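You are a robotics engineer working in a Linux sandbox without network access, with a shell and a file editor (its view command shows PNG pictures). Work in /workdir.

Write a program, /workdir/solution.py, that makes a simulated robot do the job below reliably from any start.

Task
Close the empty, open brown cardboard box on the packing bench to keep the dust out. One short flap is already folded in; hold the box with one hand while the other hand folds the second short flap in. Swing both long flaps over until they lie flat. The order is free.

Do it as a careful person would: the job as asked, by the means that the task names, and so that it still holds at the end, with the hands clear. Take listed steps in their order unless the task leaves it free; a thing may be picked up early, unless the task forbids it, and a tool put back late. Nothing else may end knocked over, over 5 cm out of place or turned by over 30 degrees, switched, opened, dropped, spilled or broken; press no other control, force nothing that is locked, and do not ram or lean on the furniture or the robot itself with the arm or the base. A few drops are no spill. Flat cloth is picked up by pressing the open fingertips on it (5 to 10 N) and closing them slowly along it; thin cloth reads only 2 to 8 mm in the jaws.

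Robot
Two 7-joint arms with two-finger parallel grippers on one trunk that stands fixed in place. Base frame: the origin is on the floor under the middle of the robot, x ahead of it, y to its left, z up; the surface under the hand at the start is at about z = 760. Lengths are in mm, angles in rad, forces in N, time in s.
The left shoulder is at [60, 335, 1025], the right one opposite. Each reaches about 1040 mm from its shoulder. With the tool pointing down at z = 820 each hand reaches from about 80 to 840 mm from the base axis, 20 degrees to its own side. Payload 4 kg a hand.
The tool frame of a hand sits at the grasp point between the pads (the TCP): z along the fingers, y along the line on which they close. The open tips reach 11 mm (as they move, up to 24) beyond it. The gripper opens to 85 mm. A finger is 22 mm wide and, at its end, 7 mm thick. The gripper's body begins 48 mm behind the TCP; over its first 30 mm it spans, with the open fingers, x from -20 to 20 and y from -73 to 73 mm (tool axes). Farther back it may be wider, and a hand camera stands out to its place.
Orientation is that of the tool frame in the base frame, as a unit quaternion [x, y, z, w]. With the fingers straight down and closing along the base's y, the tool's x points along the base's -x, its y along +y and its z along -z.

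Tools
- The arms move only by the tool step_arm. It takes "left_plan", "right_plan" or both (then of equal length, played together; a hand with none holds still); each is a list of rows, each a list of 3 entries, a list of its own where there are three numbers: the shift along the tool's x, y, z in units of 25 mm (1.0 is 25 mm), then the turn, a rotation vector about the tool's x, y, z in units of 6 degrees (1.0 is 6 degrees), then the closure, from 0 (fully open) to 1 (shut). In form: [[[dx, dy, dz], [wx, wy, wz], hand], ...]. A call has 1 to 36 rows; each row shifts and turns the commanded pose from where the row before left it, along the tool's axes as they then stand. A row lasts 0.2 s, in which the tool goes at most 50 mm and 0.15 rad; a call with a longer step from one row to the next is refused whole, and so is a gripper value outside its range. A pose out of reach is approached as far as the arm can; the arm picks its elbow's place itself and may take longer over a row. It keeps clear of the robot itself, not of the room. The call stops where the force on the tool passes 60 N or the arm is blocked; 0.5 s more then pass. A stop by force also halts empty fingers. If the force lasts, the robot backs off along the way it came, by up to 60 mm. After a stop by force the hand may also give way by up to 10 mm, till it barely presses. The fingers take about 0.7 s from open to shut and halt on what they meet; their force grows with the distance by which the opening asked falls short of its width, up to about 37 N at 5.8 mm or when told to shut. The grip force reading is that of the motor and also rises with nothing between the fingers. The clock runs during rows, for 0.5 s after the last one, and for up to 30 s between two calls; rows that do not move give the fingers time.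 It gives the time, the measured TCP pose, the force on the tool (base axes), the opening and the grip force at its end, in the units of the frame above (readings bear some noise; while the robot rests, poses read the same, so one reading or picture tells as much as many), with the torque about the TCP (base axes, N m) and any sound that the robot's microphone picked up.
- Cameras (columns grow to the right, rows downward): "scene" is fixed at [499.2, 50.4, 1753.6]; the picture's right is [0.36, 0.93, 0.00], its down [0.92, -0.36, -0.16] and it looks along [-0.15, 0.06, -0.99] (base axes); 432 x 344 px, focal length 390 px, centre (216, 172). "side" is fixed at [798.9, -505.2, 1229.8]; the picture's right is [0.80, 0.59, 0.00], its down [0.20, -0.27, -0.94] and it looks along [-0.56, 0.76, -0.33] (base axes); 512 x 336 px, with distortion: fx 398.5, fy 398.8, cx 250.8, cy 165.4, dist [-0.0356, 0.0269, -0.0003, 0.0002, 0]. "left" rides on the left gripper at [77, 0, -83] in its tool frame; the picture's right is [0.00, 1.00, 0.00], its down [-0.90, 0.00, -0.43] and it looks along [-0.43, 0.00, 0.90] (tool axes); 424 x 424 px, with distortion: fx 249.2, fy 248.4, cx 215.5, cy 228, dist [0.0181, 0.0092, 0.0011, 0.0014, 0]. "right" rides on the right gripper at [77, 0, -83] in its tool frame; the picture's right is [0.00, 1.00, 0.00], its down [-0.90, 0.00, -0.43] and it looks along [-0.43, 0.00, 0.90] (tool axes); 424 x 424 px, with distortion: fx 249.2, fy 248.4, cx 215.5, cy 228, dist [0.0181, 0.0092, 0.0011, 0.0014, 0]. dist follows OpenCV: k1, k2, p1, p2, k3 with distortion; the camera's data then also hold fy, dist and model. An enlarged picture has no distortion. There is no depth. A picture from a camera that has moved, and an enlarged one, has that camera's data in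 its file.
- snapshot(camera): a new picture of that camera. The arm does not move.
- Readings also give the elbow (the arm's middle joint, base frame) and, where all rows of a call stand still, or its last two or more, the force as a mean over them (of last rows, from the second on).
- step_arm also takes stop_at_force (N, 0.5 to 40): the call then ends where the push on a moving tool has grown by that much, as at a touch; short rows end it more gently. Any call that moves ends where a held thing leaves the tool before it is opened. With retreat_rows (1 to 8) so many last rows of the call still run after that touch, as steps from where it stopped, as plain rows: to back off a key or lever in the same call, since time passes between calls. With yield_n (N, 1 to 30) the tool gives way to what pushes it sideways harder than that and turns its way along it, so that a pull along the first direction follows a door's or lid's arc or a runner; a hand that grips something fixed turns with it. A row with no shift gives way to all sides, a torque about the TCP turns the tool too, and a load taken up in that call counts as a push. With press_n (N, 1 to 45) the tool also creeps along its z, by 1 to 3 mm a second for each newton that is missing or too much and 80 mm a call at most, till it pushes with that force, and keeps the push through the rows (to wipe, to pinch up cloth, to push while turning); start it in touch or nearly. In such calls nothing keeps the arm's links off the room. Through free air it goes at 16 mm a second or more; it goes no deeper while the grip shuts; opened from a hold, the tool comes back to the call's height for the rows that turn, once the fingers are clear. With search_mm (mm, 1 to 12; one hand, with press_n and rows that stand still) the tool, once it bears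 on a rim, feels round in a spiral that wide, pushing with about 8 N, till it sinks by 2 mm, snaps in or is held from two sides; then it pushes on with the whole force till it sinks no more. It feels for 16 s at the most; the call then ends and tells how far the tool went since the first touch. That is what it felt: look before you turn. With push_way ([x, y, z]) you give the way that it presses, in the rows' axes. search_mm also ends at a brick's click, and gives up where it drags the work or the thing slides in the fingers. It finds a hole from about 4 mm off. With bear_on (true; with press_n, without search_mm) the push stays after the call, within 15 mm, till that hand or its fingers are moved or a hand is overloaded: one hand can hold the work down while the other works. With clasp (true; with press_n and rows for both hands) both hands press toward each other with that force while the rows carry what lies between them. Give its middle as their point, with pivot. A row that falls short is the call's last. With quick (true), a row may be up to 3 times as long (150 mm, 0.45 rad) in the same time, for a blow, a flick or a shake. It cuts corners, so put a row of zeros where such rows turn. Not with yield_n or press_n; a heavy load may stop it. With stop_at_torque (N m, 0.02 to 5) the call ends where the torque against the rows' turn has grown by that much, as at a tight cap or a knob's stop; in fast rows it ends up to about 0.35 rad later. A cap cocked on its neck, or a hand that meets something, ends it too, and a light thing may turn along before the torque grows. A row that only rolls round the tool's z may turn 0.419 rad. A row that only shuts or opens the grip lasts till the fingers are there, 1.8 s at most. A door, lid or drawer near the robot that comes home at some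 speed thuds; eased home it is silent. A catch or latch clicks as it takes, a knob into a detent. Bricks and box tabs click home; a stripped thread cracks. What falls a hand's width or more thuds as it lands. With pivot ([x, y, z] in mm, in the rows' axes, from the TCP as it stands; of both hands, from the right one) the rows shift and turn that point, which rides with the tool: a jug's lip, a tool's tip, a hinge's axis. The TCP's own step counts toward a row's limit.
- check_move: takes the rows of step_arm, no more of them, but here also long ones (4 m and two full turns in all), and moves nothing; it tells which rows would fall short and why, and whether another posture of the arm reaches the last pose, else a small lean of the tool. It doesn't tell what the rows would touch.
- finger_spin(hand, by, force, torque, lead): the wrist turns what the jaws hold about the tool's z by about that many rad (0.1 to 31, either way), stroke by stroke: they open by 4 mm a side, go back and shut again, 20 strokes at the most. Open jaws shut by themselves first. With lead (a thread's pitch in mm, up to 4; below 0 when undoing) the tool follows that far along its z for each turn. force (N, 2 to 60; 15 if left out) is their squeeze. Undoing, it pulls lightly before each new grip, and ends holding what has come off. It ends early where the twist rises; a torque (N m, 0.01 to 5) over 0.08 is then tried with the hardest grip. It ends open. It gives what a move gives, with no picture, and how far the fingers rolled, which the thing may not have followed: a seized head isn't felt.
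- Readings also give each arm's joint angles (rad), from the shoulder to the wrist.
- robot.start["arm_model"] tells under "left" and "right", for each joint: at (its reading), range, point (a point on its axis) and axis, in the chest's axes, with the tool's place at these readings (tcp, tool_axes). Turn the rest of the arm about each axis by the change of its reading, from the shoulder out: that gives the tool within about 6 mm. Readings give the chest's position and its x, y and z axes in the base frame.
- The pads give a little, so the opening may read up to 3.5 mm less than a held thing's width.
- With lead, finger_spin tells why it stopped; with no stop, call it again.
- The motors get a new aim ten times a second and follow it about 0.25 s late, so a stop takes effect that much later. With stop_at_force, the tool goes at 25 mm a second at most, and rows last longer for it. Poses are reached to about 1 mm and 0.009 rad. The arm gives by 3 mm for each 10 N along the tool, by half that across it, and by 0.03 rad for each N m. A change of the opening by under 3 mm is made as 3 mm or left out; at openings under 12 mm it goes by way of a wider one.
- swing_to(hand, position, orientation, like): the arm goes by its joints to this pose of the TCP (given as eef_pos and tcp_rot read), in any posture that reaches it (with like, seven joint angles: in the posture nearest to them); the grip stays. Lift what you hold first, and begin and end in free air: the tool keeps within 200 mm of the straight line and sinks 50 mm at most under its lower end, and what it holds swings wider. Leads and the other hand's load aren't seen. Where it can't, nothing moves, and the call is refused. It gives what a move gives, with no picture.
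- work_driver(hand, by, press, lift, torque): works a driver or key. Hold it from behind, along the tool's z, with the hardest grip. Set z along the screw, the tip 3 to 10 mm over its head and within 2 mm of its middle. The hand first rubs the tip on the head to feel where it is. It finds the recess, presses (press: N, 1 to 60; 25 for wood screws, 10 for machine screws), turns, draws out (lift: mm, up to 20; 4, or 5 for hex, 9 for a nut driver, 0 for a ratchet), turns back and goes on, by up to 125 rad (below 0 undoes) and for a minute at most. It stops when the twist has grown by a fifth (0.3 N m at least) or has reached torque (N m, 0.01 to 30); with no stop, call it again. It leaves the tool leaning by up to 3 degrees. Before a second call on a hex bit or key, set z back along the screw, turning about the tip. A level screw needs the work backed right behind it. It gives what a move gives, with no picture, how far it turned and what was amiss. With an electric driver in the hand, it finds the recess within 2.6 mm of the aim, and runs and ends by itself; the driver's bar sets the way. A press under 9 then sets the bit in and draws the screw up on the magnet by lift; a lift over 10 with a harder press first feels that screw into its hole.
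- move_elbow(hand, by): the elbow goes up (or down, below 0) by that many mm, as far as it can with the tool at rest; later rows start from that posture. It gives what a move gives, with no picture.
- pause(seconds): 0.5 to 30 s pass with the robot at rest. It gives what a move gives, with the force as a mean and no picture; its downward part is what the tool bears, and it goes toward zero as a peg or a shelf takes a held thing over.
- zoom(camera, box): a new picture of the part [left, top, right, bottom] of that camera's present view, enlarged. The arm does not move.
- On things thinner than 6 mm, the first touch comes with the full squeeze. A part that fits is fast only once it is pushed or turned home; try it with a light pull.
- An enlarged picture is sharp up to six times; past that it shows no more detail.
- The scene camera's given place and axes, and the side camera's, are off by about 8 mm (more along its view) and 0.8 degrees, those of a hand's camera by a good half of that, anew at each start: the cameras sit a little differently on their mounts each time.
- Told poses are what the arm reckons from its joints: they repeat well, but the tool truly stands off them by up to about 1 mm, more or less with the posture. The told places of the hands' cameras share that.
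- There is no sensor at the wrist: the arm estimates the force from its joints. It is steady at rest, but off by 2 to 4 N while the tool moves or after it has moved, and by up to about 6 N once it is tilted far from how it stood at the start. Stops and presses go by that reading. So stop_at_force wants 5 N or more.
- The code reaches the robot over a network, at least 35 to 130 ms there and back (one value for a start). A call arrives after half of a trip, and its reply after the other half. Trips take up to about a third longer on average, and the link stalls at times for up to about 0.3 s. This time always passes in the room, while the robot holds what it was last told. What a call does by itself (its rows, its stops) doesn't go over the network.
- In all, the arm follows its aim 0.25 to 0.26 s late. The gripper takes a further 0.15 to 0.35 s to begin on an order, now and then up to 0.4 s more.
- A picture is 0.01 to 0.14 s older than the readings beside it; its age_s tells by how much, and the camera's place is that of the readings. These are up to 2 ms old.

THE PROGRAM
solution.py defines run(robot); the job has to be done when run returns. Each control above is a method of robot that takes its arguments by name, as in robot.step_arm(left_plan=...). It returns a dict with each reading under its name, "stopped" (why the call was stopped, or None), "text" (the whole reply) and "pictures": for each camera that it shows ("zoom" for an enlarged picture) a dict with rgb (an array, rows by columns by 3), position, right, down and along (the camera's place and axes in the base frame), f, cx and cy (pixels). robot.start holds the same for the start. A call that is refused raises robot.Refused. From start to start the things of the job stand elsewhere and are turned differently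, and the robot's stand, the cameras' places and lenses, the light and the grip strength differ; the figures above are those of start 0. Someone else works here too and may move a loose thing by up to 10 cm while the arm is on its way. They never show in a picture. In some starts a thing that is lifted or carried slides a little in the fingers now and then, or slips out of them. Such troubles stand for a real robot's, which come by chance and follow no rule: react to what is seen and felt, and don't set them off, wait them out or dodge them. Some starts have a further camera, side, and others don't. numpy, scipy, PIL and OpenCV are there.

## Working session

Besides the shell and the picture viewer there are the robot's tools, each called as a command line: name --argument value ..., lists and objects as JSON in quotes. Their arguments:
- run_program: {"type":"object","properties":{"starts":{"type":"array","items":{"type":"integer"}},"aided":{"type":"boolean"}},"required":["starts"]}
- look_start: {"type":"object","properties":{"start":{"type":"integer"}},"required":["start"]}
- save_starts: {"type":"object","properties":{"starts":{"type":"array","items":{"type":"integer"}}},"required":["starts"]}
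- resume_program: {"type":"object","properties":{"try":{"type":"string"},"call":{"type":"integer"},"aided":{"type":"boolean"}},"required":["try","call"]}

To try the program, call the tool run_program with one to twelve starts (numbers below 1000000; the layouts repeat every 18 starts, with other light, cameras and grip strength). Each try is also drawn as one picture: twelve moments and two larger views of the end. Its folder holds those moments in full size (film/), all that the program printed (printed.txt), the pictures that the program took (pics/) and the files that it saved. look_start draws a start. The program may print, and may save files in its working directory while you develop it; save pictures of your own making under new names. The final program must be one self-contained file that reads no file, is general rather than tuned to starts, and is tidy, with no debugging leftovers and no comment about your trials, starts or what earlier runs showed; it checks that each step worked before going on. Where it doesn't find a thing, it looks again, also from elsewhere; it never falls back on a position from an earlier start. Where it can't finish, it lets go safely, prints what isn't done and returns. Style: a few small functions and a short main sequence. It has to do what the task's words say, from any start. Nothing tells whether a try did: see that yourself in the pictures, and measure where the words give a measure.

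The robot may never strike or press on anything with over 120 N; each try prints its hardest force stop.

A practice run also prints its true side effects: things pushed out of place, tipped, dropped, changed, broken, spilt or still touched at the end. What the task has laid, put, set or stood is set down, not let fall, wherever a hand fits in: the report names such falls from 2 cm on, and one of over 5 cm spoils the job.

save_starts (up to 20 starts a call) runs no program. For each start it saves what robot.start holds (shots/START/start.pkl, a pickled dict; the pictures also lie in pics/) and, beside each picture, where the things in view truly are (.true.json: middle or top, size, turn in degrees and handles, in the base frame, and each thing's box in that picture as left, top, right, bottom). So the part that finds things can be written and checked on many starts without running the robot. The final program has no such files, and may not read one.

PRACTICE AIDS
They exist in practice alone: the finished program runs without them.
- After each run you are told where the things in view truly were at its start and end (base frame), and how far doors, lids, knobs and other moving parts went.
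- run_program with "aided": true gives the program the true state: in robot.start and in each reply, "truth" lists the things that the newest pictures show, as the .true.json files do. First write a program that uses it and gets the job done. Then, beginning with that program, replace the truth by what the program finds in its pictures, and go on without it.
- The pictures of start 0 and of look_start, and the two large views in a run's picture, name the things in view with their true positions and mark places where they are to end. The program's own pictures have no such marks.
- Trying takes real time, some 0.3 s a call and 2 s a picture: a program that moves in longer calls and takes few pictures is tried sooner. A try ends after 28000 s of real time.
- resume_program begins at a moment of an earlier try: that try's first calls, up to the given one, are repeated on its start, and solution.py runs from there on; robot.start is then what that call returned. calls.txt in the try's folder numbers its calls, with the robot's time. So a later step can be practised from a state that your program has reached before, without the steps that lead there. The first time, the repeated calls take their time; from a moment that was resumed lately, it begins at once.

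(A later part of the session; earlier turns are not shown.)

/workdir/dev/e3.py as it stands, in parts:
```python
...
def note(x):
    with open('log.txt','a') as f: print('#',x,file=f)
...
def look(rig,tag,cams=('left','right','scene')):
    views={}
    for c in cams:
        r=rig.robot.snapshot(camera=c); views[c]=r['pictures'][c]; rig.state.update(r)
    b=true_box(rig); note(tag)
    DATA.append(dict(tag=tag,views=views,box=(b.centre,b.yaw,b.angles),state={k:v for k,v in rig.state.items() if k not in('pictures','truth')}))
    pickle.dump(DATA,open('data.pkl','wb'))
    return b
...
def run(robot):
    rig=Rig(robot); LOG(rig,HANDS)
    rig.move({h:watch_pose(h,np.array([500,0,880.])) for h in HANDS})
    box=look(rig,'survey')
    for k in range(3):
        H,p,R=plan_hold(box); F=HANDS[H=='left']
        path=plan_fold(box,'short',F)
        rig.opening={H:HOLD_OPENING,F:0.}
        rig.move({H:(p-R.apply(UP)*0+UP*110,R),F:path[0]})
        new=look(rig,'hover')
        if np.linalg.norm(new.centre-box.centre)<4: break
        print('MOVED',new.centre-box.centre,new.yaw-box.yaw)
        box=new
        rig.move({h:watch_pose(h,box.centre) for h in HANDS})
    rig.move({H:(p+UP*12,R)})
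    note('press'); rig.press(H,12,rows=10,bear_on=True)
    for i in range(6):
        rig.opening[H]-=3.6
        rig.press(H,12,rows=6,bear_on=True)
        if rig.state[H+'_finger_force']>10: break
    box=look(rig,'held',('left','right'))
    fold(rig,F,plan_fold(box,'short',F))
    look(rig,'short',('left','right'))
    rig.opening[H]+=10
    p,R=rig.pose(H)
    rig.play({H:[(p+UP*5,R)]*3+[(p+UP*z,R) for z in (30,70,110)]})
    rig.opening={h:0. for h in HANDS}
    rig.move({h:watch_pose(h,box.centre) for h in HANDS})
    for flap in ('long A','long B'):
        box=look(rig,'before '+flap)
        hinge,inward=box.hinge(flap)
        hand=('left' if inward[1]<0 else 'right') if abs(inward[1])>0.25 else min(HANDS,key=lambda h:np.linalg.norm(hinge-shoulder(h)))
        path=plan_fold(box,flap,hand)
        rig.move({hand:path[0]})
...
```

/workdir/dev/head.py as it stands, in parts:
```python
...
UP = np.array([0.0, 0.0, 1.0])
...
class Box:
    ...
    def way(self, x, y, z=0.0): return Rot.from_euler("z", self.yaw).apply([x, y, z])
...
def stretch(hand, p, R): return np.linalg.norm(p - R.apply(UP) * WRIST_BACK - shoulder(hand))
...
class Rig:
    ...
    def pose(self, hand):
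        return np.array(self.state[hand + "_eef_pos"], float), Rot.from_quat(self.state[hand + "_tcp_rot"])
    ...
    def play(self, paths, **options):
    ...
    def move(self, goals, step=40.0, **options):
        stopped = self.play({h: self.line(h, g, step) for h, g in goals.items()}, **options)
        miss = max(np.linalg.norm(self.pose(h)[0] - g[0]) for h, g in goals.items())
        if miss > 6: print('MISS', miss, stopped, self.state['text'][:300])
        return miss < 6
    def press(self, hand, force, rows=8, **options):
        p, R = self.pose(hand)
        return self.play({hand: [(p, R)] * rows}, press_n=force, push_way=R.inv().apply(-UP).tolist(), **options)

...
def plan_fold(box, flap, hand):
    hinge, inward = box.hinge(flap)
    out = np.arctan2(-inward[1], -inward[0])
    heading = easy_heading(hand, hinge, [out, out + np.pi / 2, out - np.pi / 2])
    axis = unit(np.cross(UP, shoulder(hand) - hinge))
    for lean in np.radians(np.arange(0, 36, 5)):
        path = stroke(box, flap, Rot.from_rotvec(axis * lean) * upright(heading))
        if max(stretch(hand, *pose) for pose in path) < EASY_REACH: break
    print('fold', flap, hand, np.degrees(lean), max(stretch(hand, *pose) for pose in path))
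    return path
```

run_program --starts '[17,16]' --aided true

```text
start 17: the program ran to its end; ended at 70 s after 51 calls; force stops 0; side effects: none; picture: runs/004_start17/film.png
truly, at the start (base frame, mm): master carton middle [538.0, 22.0, 823.0], turned -8.0 degrees; left flap of the master carton middle [403.0, 41.0, 924.0], turned to 108.0 degrees (shut 0.0, open 108.0); front flap of the master carton middle [524.0, -73.0, 927.0], turned to 108.0 degrees (shut 0.0, open 108.0); back flap of the master carton middle [552.0, 117.0, 927.0], turned to 108.0 degrees (shut 0.0, open 108.0); right flap of the master carton middle [620.0, 10.0, 885.0], turned to -0.0 degrees (shut 0.0, open 108.0)
truly, at the end (base frame, mm): master carton middle [538.0, 22.0, 823.0], turned -8.0 degrees; left flap of the master carton middle [456.0, 34.0, 885.0], turned to -0.0 degrees (shut 0.0, open 108.0); front flap of the master carton middle [532.0, -20.0, 888.0], turned to -0.0 degrees (shut 0.0, open 108.0); back flap of the master carton middle [544.0, 64.0, 888.0], turned to -0.0 degrees (shut 0.0, open 108.0); right flap of the master carton middle [619.0, 10.0, 885.0], turned to -0.0 degrees (shut 0.0, open 108.0)
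truly, parts that move: left flap of the master carton turns from 0 (shut) to 108 (open) degrees: 108 at the start, -0 to 108.1 on the way, -0 at the end; front flap of the master carton turns from 0 (shut) to 108 (open) degrees: 108 at the start, -0 to 108.1 on the way, -0 at the end; back flap of the master carton turns from 0 (shut) to 108 (open) degrees: 108 at the start, -0 to 108.1 on the way, -0 at the end; right flap of the master carton turns from 0 (shut) to 108 (open) degrees: -0 at the start, -0 to -0 on the way, -0 at the end; right dust flap turns from 0 (shut) to 90 (open) degrees: 90 at the start, 90 to 90 on the way, 90 at the end; carton lid turns from 0 (shut) to 90 (open) degrees: 90 at the start, 90 to 90 on the way, 90 at the end; left dust flap turns from 0 (shut) to 90 (open) degrees: 90 at the start, 90 to 90 on the way, 90 at the end; right dust flap turns from 0 (shut) to 90 (open) degrees: 90 at the start, 90 to 90 on the way, 90 at the end
hold right [12. 25.] 678.3507115092233
fold short left 0.0 548.5111613617831
fold short left 0.0 549.711805922151
MISS 6.3146935242478675 None time_s: 36.1
left_eef_pos: [471.1, 32.7, 1013.6]
left_tcp_rot: [-0.655, 0.755, -0.001, -0.001]
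left_wrist_force: [-1.6, -0.8, -0.4]
left_torque: [0.23, -0.15, -0.13]
left_gripper_width: 0.0
left_finger_force: 35.4
left_joint angles: [0.309, 0.559, -0.548, 1.286, 0.283, 1.37, 0.867]
left_elbow: [272.
fold long A right 0.0 613.0963192990499
fold long A right 0.0 613.0963192990499
fold long B left 0.0 604.7834534768256
fold long B left 0.0 604.7834534768256

start 16: the program ran to its end; ended at 69 s after 51 calls; force stops 0; side effects: none; picture: runs/004_start16/film.png
truly, at the start (base frame, mm): master carton middle [609.0, -178.0, 823.0], turned -48.0 degrees; left flap of the master carton middle [518.0, -76.0, 924.0], turned to 108.0 degrees (shut 0.0, open 108.0); front flap of the master carton middle [537.0, -242.0, 927.0], turned to 108.0 degrees (shut 0.0, open 108.0); back flap of the master carton middle [681.0, -114.0, 927.0], turned to 108.0 degrees (shut 0.0, open 108.0); right flap of the master carton middle [664.0, -240.0, 885.0], turned to -0.0 degrees (shut 0.0, open 108.0)
truly, at the end (base frame, mm): master carton middle [605.0, -174.0, 823.0], turned -48.0 degrees; left flap of the master carton middle [551.0, -113.0, 885.0], turned to -0.0 degrees (shut 0.0, open 108.0); front flap of the master carton middle [574.0, -203.0, 888.0], turned to -0.0 degrees (shut 0.0, open 108.0); back flap of the master carton middle [637.0, -146.0, 888.0], turned to -0.0 degrees (shut 0.0, open 108.0); right flap of the master carton middle [660.0, -236.0, 885.0], turned to -0.0 degrees (shut 0.0, open 108.0); volume knob middle [754.0, -417.0, 850.0], turned to 60.0 degrees (shut 0.0, open 120.0)
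truly, parts that move: left flap of the master carton turns from 0 (shut) to 108 (open) degrees: 108 at the start, -0 to 108 on the way, -0 at the end; front flap of the master carton turns from 0 (shut) to 108 (open) degrees: 108 at the start, -0 to 108.1 on the way, -0 at the end; back flap of the master carton turns from 0 (shut) to 108 (open) degrees: 108 at the start, -0 to 108.1 on the way, -0 at the end; right flap of the master carton turns from 0 (shut) to 108 (open) degrees: -0 at the start, -0 to -0 on the way, -0 at the end; right dust flap turns from 0 (shut) to 90 (open) degrees: 90 at the start, 90 to 90 on the way, 90 at the end; tuck flap turns from 90 (shut) to 0 (open) degrees: 12 at the start, 12 to 12 on the way, 12 at the end; left dust flap turns from 0 (shut) to 90 (open) degrees: 90 at the start, 90 to 90 on the way, 90 at the end; carton lid turns from 0 (shut) to 90 (open) degrees: 90 at the start, 90 to 90 on the way, 90 at the end
hold right [16.  0.] 688.3508400235092
fold short left 5.0 685.3871711454357
fold short left 5.0 680.2851032387329
MISS 6.488866999785818 None time_s: 34.6
left_eef_pos: [559.2, -122.0, 1013.0]
left_tcp_rot: [0.934, 0.356, 0.018, 0.037]
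left_wrist_force: [0.0, 0.4, -1.9]
left_torque: [-0.11, 0.14, 0.02]
left_gripper_width: 0.0
left_finger_force: 30.7
left_joint angles: [0.75, 0.927, 0.075, 0.503, -0.065, 1.63, -1.442]
left_elbow: [309.9, 1
fold long A right 0.0 579.7442424815206
fold long A right 0.0 579.7442424815206
fold long B left 25.0 685.3003064810234
fold long B left 25.0 685.3003064810234
MISS 6.739693753470746 None time_s: 65.8
left_eef_pos: [626.4, -155.3, 1019.0]
left_tcp_rot: [0.89, -0.403, 0.21, 0.047]
left_wrist_force: [1.2, 0.0, -0.3]
left_torque: [-0.17, 0.28, -0.11]
left_gripper_width: 0.0
left_finger_force: 29.4
left_joint angles: [0.689, 0.805, -0.082, 0.824, 0.108, 1.084, 0.089]
left_elbow: [297.0,
```

```bash
cd /workdir/runs; for s in 17 16; do sed -n '/# hover/,/# short/p' 004_start$s/log.txt | head -22 | sed 's/np.float64//g; s/  */ /g; s/, /,/g' | cut -c1-220; echo; done
```

```text
# hover
11.8 [538. 22.] -8.3 [ -0. 108. 108. 108.] ('l',[357.6,48.1,1010.1],[-0.2,1.2,-0.7],0.0,35.3) ('r',[643.0,10.8,912.3],[0.0,-1.1,1.5],66.2,0.0) 
# press
14.3 [538. 22.] -8.3 [ -0. 108. 108. 108.] ('l',[357.4,48.0,1010.1],[-0.1,1.2,-0.7],0.0,35.2) ('r',[643.3,10.5,899.4],[-0.6,-1.6,11.7],67.3,3.7) 
16.4 [538. 22.] -8.3 [ -0. 108. 108. 108.] ('l',[357.4,48.0,1010.1],[0.2,1.5,-0.8],0.0,35.4) ('r',[641.6,10.2,900.8],[-2.8,-1.3,11.3],63.3,4.3) 
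18.6 [538. 22.] -8.3 [ -0. 108. 108. 108.] ('l',[357.4,48.0,1010.1],[0.2,1.6,-0.7],0.0,35.5) ('r',[641.0,10.5,901.5],[-3.9,-1.7,11.4],60.3,5.2) 
20.7 [538. 22.] -8.2 [ -0. 108. 108. 108.] ('l',[357.3,48.1,1010.1],[0.1,1.7,-0.7],0.0,35.3) ('r',[641.2,11.0,902.5],[-3.9,-3.4,11.9],56.2,4.7) 
22.9 [540. 23.] -8.2 [ -0. 108. 108. 108.] ('l',[357.4,48.0,1010.1],[0.2,1.5,-0.8],0.0,35.5) ('r',[642.0,11.4,903.6],[-2.5,-2.4,12.4],52.5,5.4) 
25.0 [540. 23.] -8.2 [ -0. 108. 108. 108.] ('l',[357.4,48.1,1010.1],[0.2,1.6,-0.7],0.0,35.8) ('r',[643.3,10.9,904.7],[-0.9,-1.5,12.0],49.2,7.8) 
27.1 [540. 23.] -8.2 [ -0. 108. 108. 108.] ('l',[357.4,48.1,1010.1],[0.1,1.6,-0.7],0.0,35.3) ('r',[644.7,10.4,905.6],[1.3,-0.8,12.6],45.9,8.2) 
# held
29.4 [540. 23.] -8.2 [ -0. 108.1 108.1 108. ] ('l',[360.7,48.4,970.4],[-0.8,-1.8,-0.8],0.0,35.7) ('r',[644.6,10.4,905.6],[0.7,-1.0,12.8],45.9,8.1) 
32.1 [540. 23.] -8.2 [ -0. 9.9 108.1 108.1] ('l',[470.0,32.9,920.1],[-0.8,1.1,-1.2],0.0,35.7) ('r',[644.5,10.3,905.6],[0.4,-1.2,13.0],45.9,7.9) 
# press
34.2 [540. 23.] -8.2 [ -0. -0. 108.1 108.1] ('l',[469.9,32.6,910.0],[-3.4,1.5,8.1],0.0,34.1) ('r',[644.4,10.3,905.5],[0.6,-1.1,12.7],45.9,8.0) 
36.1 [540. 23.] -8.2 [ -0. -0. 108.1 108.1] ('l',[471.1,32.7,1013.6],[-1.6,-0.8,-0.4],0.0,35.4) ('r',[644.4,10.4,905.6],[0.2,-1.8,11.9],45.9,7.6) 
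# short
# hover long A
46.3 [538. 22.] -8.3 [ -0. -0. 108.1 108.1] ('l',[457.2,245.6,1209.0],[1.3,-1.9,-3.9],0.0,35.2) ('r',[517.5,-117.6,973.5],[1.0,-1.0,0.0],0.0,34.1) 
49.0 [538. 22.] -8.3 [ -0. -0. 8.4 108.1] ('l',[457.2,245.6,1209.0],[1.2,-1.9,-4.0],0.0,35.5) ('r',[534.3,-8.0,922.4],[-0.3,-0.7,0.4],0.0,33.8) 
# press
51.2 [538. 22.] -8.3 [ -0. -0. -0. 108.1] ('l',[457.0,245.6,1209.1],[1.2,-2.0,-4.0],0.0,35.5) ('r',[534.4,-7.7,913.9],[-1.0,-1.6,8.4],0.0,34.7) 

# hover
10.9 [ 609. -178.] -48.2 [ -0. 108. 108. 108.] ('l',[487.7,-40.5,1008.0],[-0.9,0.1,-0.9],0.0,29.9) ('r',[672.1,-265.2,905.6],[0.3,2.7,1.8],66.2,0.0) 
# press
13.5 [ 609. -178.] -48.2 [ -0. 108. 108. 108.] ('l',[487.6,-40.4,1008.2],[-0.8,0.0,-0.8],0.0,30.1) ('r',[672.2,-265.6,892.5],[-0.6,1.0,11.9],67.3,4.0) 
15.7 [ 609. -178.] -48.2 [ -0. 108. 108. 108.] ('l',[487.5,-40.5,1008.2],[-0.8,0.1,-1.0],0.0,30.5) ('r',[671.1,-264.5,893.8],[-2.0,1.7,12.3],63.7,5.1) 
17.6 [ 609. -178.] -48.2 [ -0. 108. 108. 108.] ('l',[487.5,-40.4,1008.2],[-0.8,-0.1,-0.8],0.0,29.8) ('r',[670.8,-263.2,895.0],[-3.9,1.3,11.5],60.1,5.3) 
19.8 [ 609. -178.] -48.2 [ -0. 108. 108. 108.] ('l',[487.4,-40.4,1008.3],[-0.8,0.0,-1.0],0.0,29.4) ('r',[670.4,-262.5,896.1],[-4.6,4.1,12.1],56.5,6.4) 
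22.0 [ 609. -178.] -48.3 [ -0. 108. 108. 108.] ('l',[487.5,-40.4,1008.2],[-0.7,0.0,-0.9],0.0,29.9) ('r',[671.5,-263.1,897.5],[-2.9,3.7,12.4],52.6,7.3) 
23.9 [ 605. -174.] -48.4 [ -0. 108. 108. 108.] ('l',[487.6,-40.5,1008.2],[-0.7,0.1,-1.2],0.0,29.6) ('r',[671.7,-265.2,899.1],[-1.2,0.3,7.8],49.0,1.9) stopped in row 5 (right hand): the held thing left the tool;
26.1 [ 605. -174.] -48.4 [ -0. 108. 108. 108.] ('l',[487.5,-40.4,1008.2],[-0.8,0.2,-1.1],0.0,29.7) ('r',[671.2,-264.3,899.4],[-0.9,1.9,11.6],46.1,3.6) 
# held
28.5 [ 605. -174.] -48.4 [ -0. 108. 108. 108.1] ('l',[483.2,-36.6,971.0],[-0.6,0.0,1.0],0.0,30.1) ('r',[671.2,-264.3,899.4],[-1.1,2.0,11.4],46.1,3.7) 
31.3 [ 605. -174.] -48.4 [ -0. 8.3 108.1 108.1] ('l',[559.6,-122.6,920.4],[0.5,-0.2,-0.1],0.0,29.4) ('r',[671.2,-264.3,899.4],[-1.0,2.0,11.4],46.1,3.9) 
# press
33.5 [ 605. -174.] -48.4 [ -0. -0. 108.1 108.1] ('l',[559.0,-122.5,910.5],[-1.2,1.4,8.5],0.0,28.0) ('r',[671.2,-264.3,899.5],[-0.5,1.9,11.2],45.7,3.8) 
34.6 [ 605. -174.] -48.4 [ -0. -0. 108.1 108.1] ('l',[559.2,-122.0,1013.0],[0.0,0.4,-1.9],0.0,30.7) ('r',[671.3,-264.3,899.4],[-1.0,2.0,11.5],46.1,4.1) 
# short
# hover long A
45.1 [ 605. -174.] -48.4 [ -0. -0. 108.1 108.1] ('l',[478.1,45.7,1204.3],[-0.1,0.2,-0.8],0.0,29.8) ('r',[500.3,-267.6,973.1],[-0.2,0.9,3.1],0.0,30.5) 
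47.9 [ 605. -174.] -48.4 [ -0. -0. 9.8 108.1] ('l',[478.0,45.8,1204.3],[0.0,0.3,-0.7],0.0,29.5) ('r',[582.4,-195.6,923.2],[-0.2,2.5,0.4],0.0,30.6) 
# press
50.1 [ 605. -174.] -48.4 [ -0. -0. -0. 108.1] ('l',[477.9,45.8,1204.3],[0.0,0.3,-0.6],0.0,30.1) ('r',[582.5,-195.5,913.6],[-1.5,2.0,7.6],0.0,27.6) 
```

View /workdir/runs/004_start16/film.png

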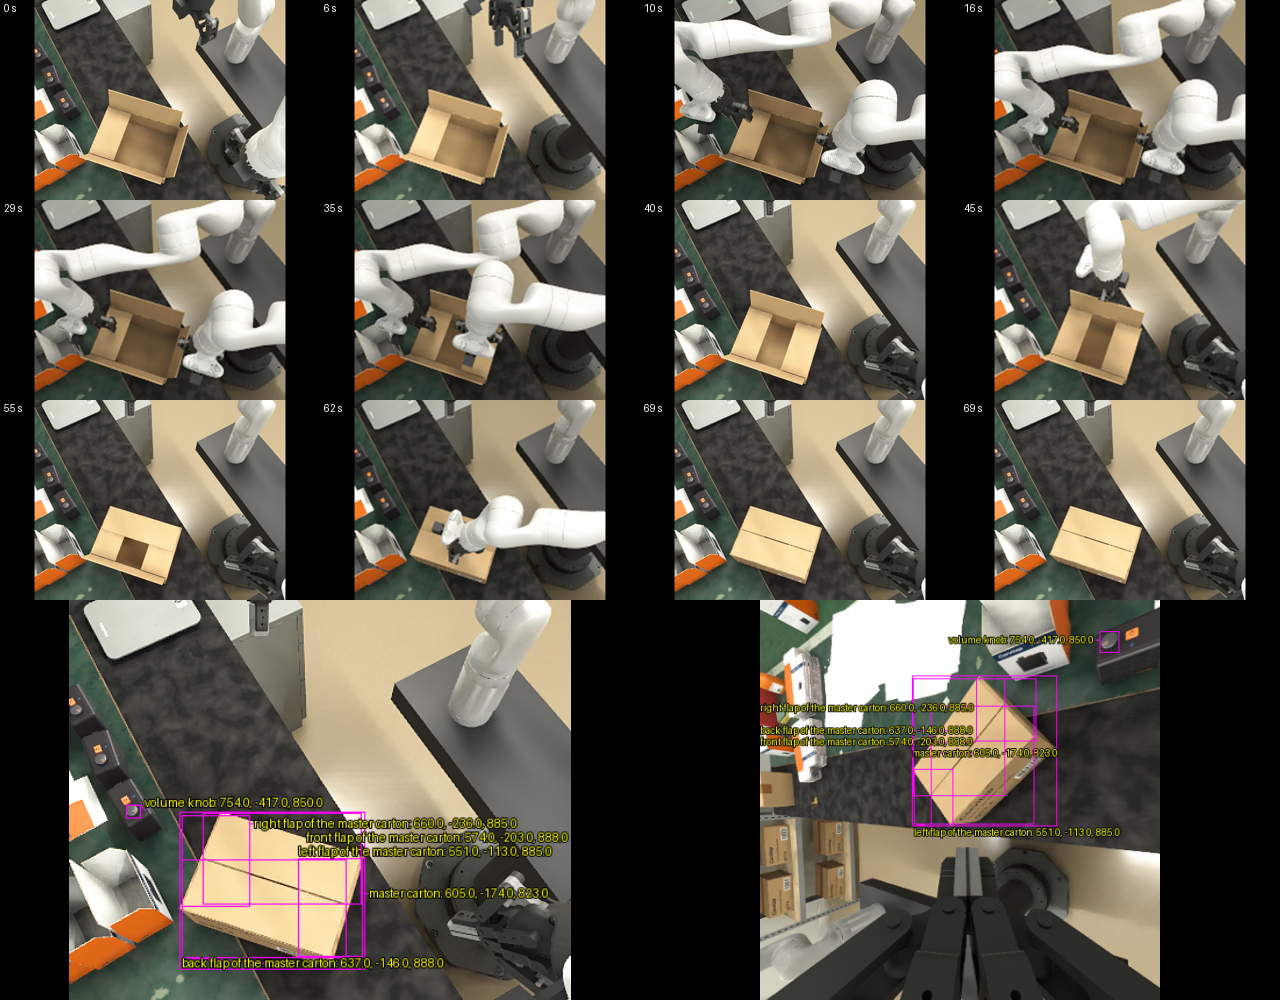

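```bash
cd /workdir/dev; python3 - <<'EOF'
s=open('e3.py').read()
a=s.index("    rig.move({H:(p+UP*12,R)})"); b=s.index("    box=look(rig,'held'")
s=s[:a]+'''    rig.move({H:(p+UP*12,R)})
    note('touch'); rig.press(H,6,rows=8)
    q=rig.pose(H)[0]; note(f'height err {q[2]-p[2]:.1f}')
    q=np.r_[p[:2],q[2]]
    rig.play({H:[(q+UP*3,R)]*2+[(q+UP*3-box.way(d,0),R) for d in (3,6,9,11,13)]})
    note('press'); rig.press(H,16,rows=8,bear_on=True)
    for i in range(1+int(box.centre[0])%2):
        rig.opening[H]-=3.6
        rig.press(H,16,rows=6,bear_on=True)
'''+s[b:]
s=s.replace("""    rig.opening[H]+=10
    p,R=rig.pose(H)
""","""    p,R=rig.pose(H); note('lift test')
    rig.play({H:[(p+UP*z,R) for z in (2,4,6,8,10,12,14)]})
    rig.opening[H]+=10
    p,R=rig.pose(H)
""").replace("UP*110,R),F","UP*125,R),F")
open('e3.py','w').write(s)
h=open('head.py').read().replace("if miss > 6: print('MISS', miss, stopped, self.state['text'][:300])","if miss > 9: print('MISS', miss, stopped)").replace("    print('fold', flap, hand, np.degrees(lean), max(stretch(hand, *pose) for pose in path))\n","")
open('head.py','w').write(h)
EOF
cat head.py e3.py > ../solution.py
```

```text
(no output)
```

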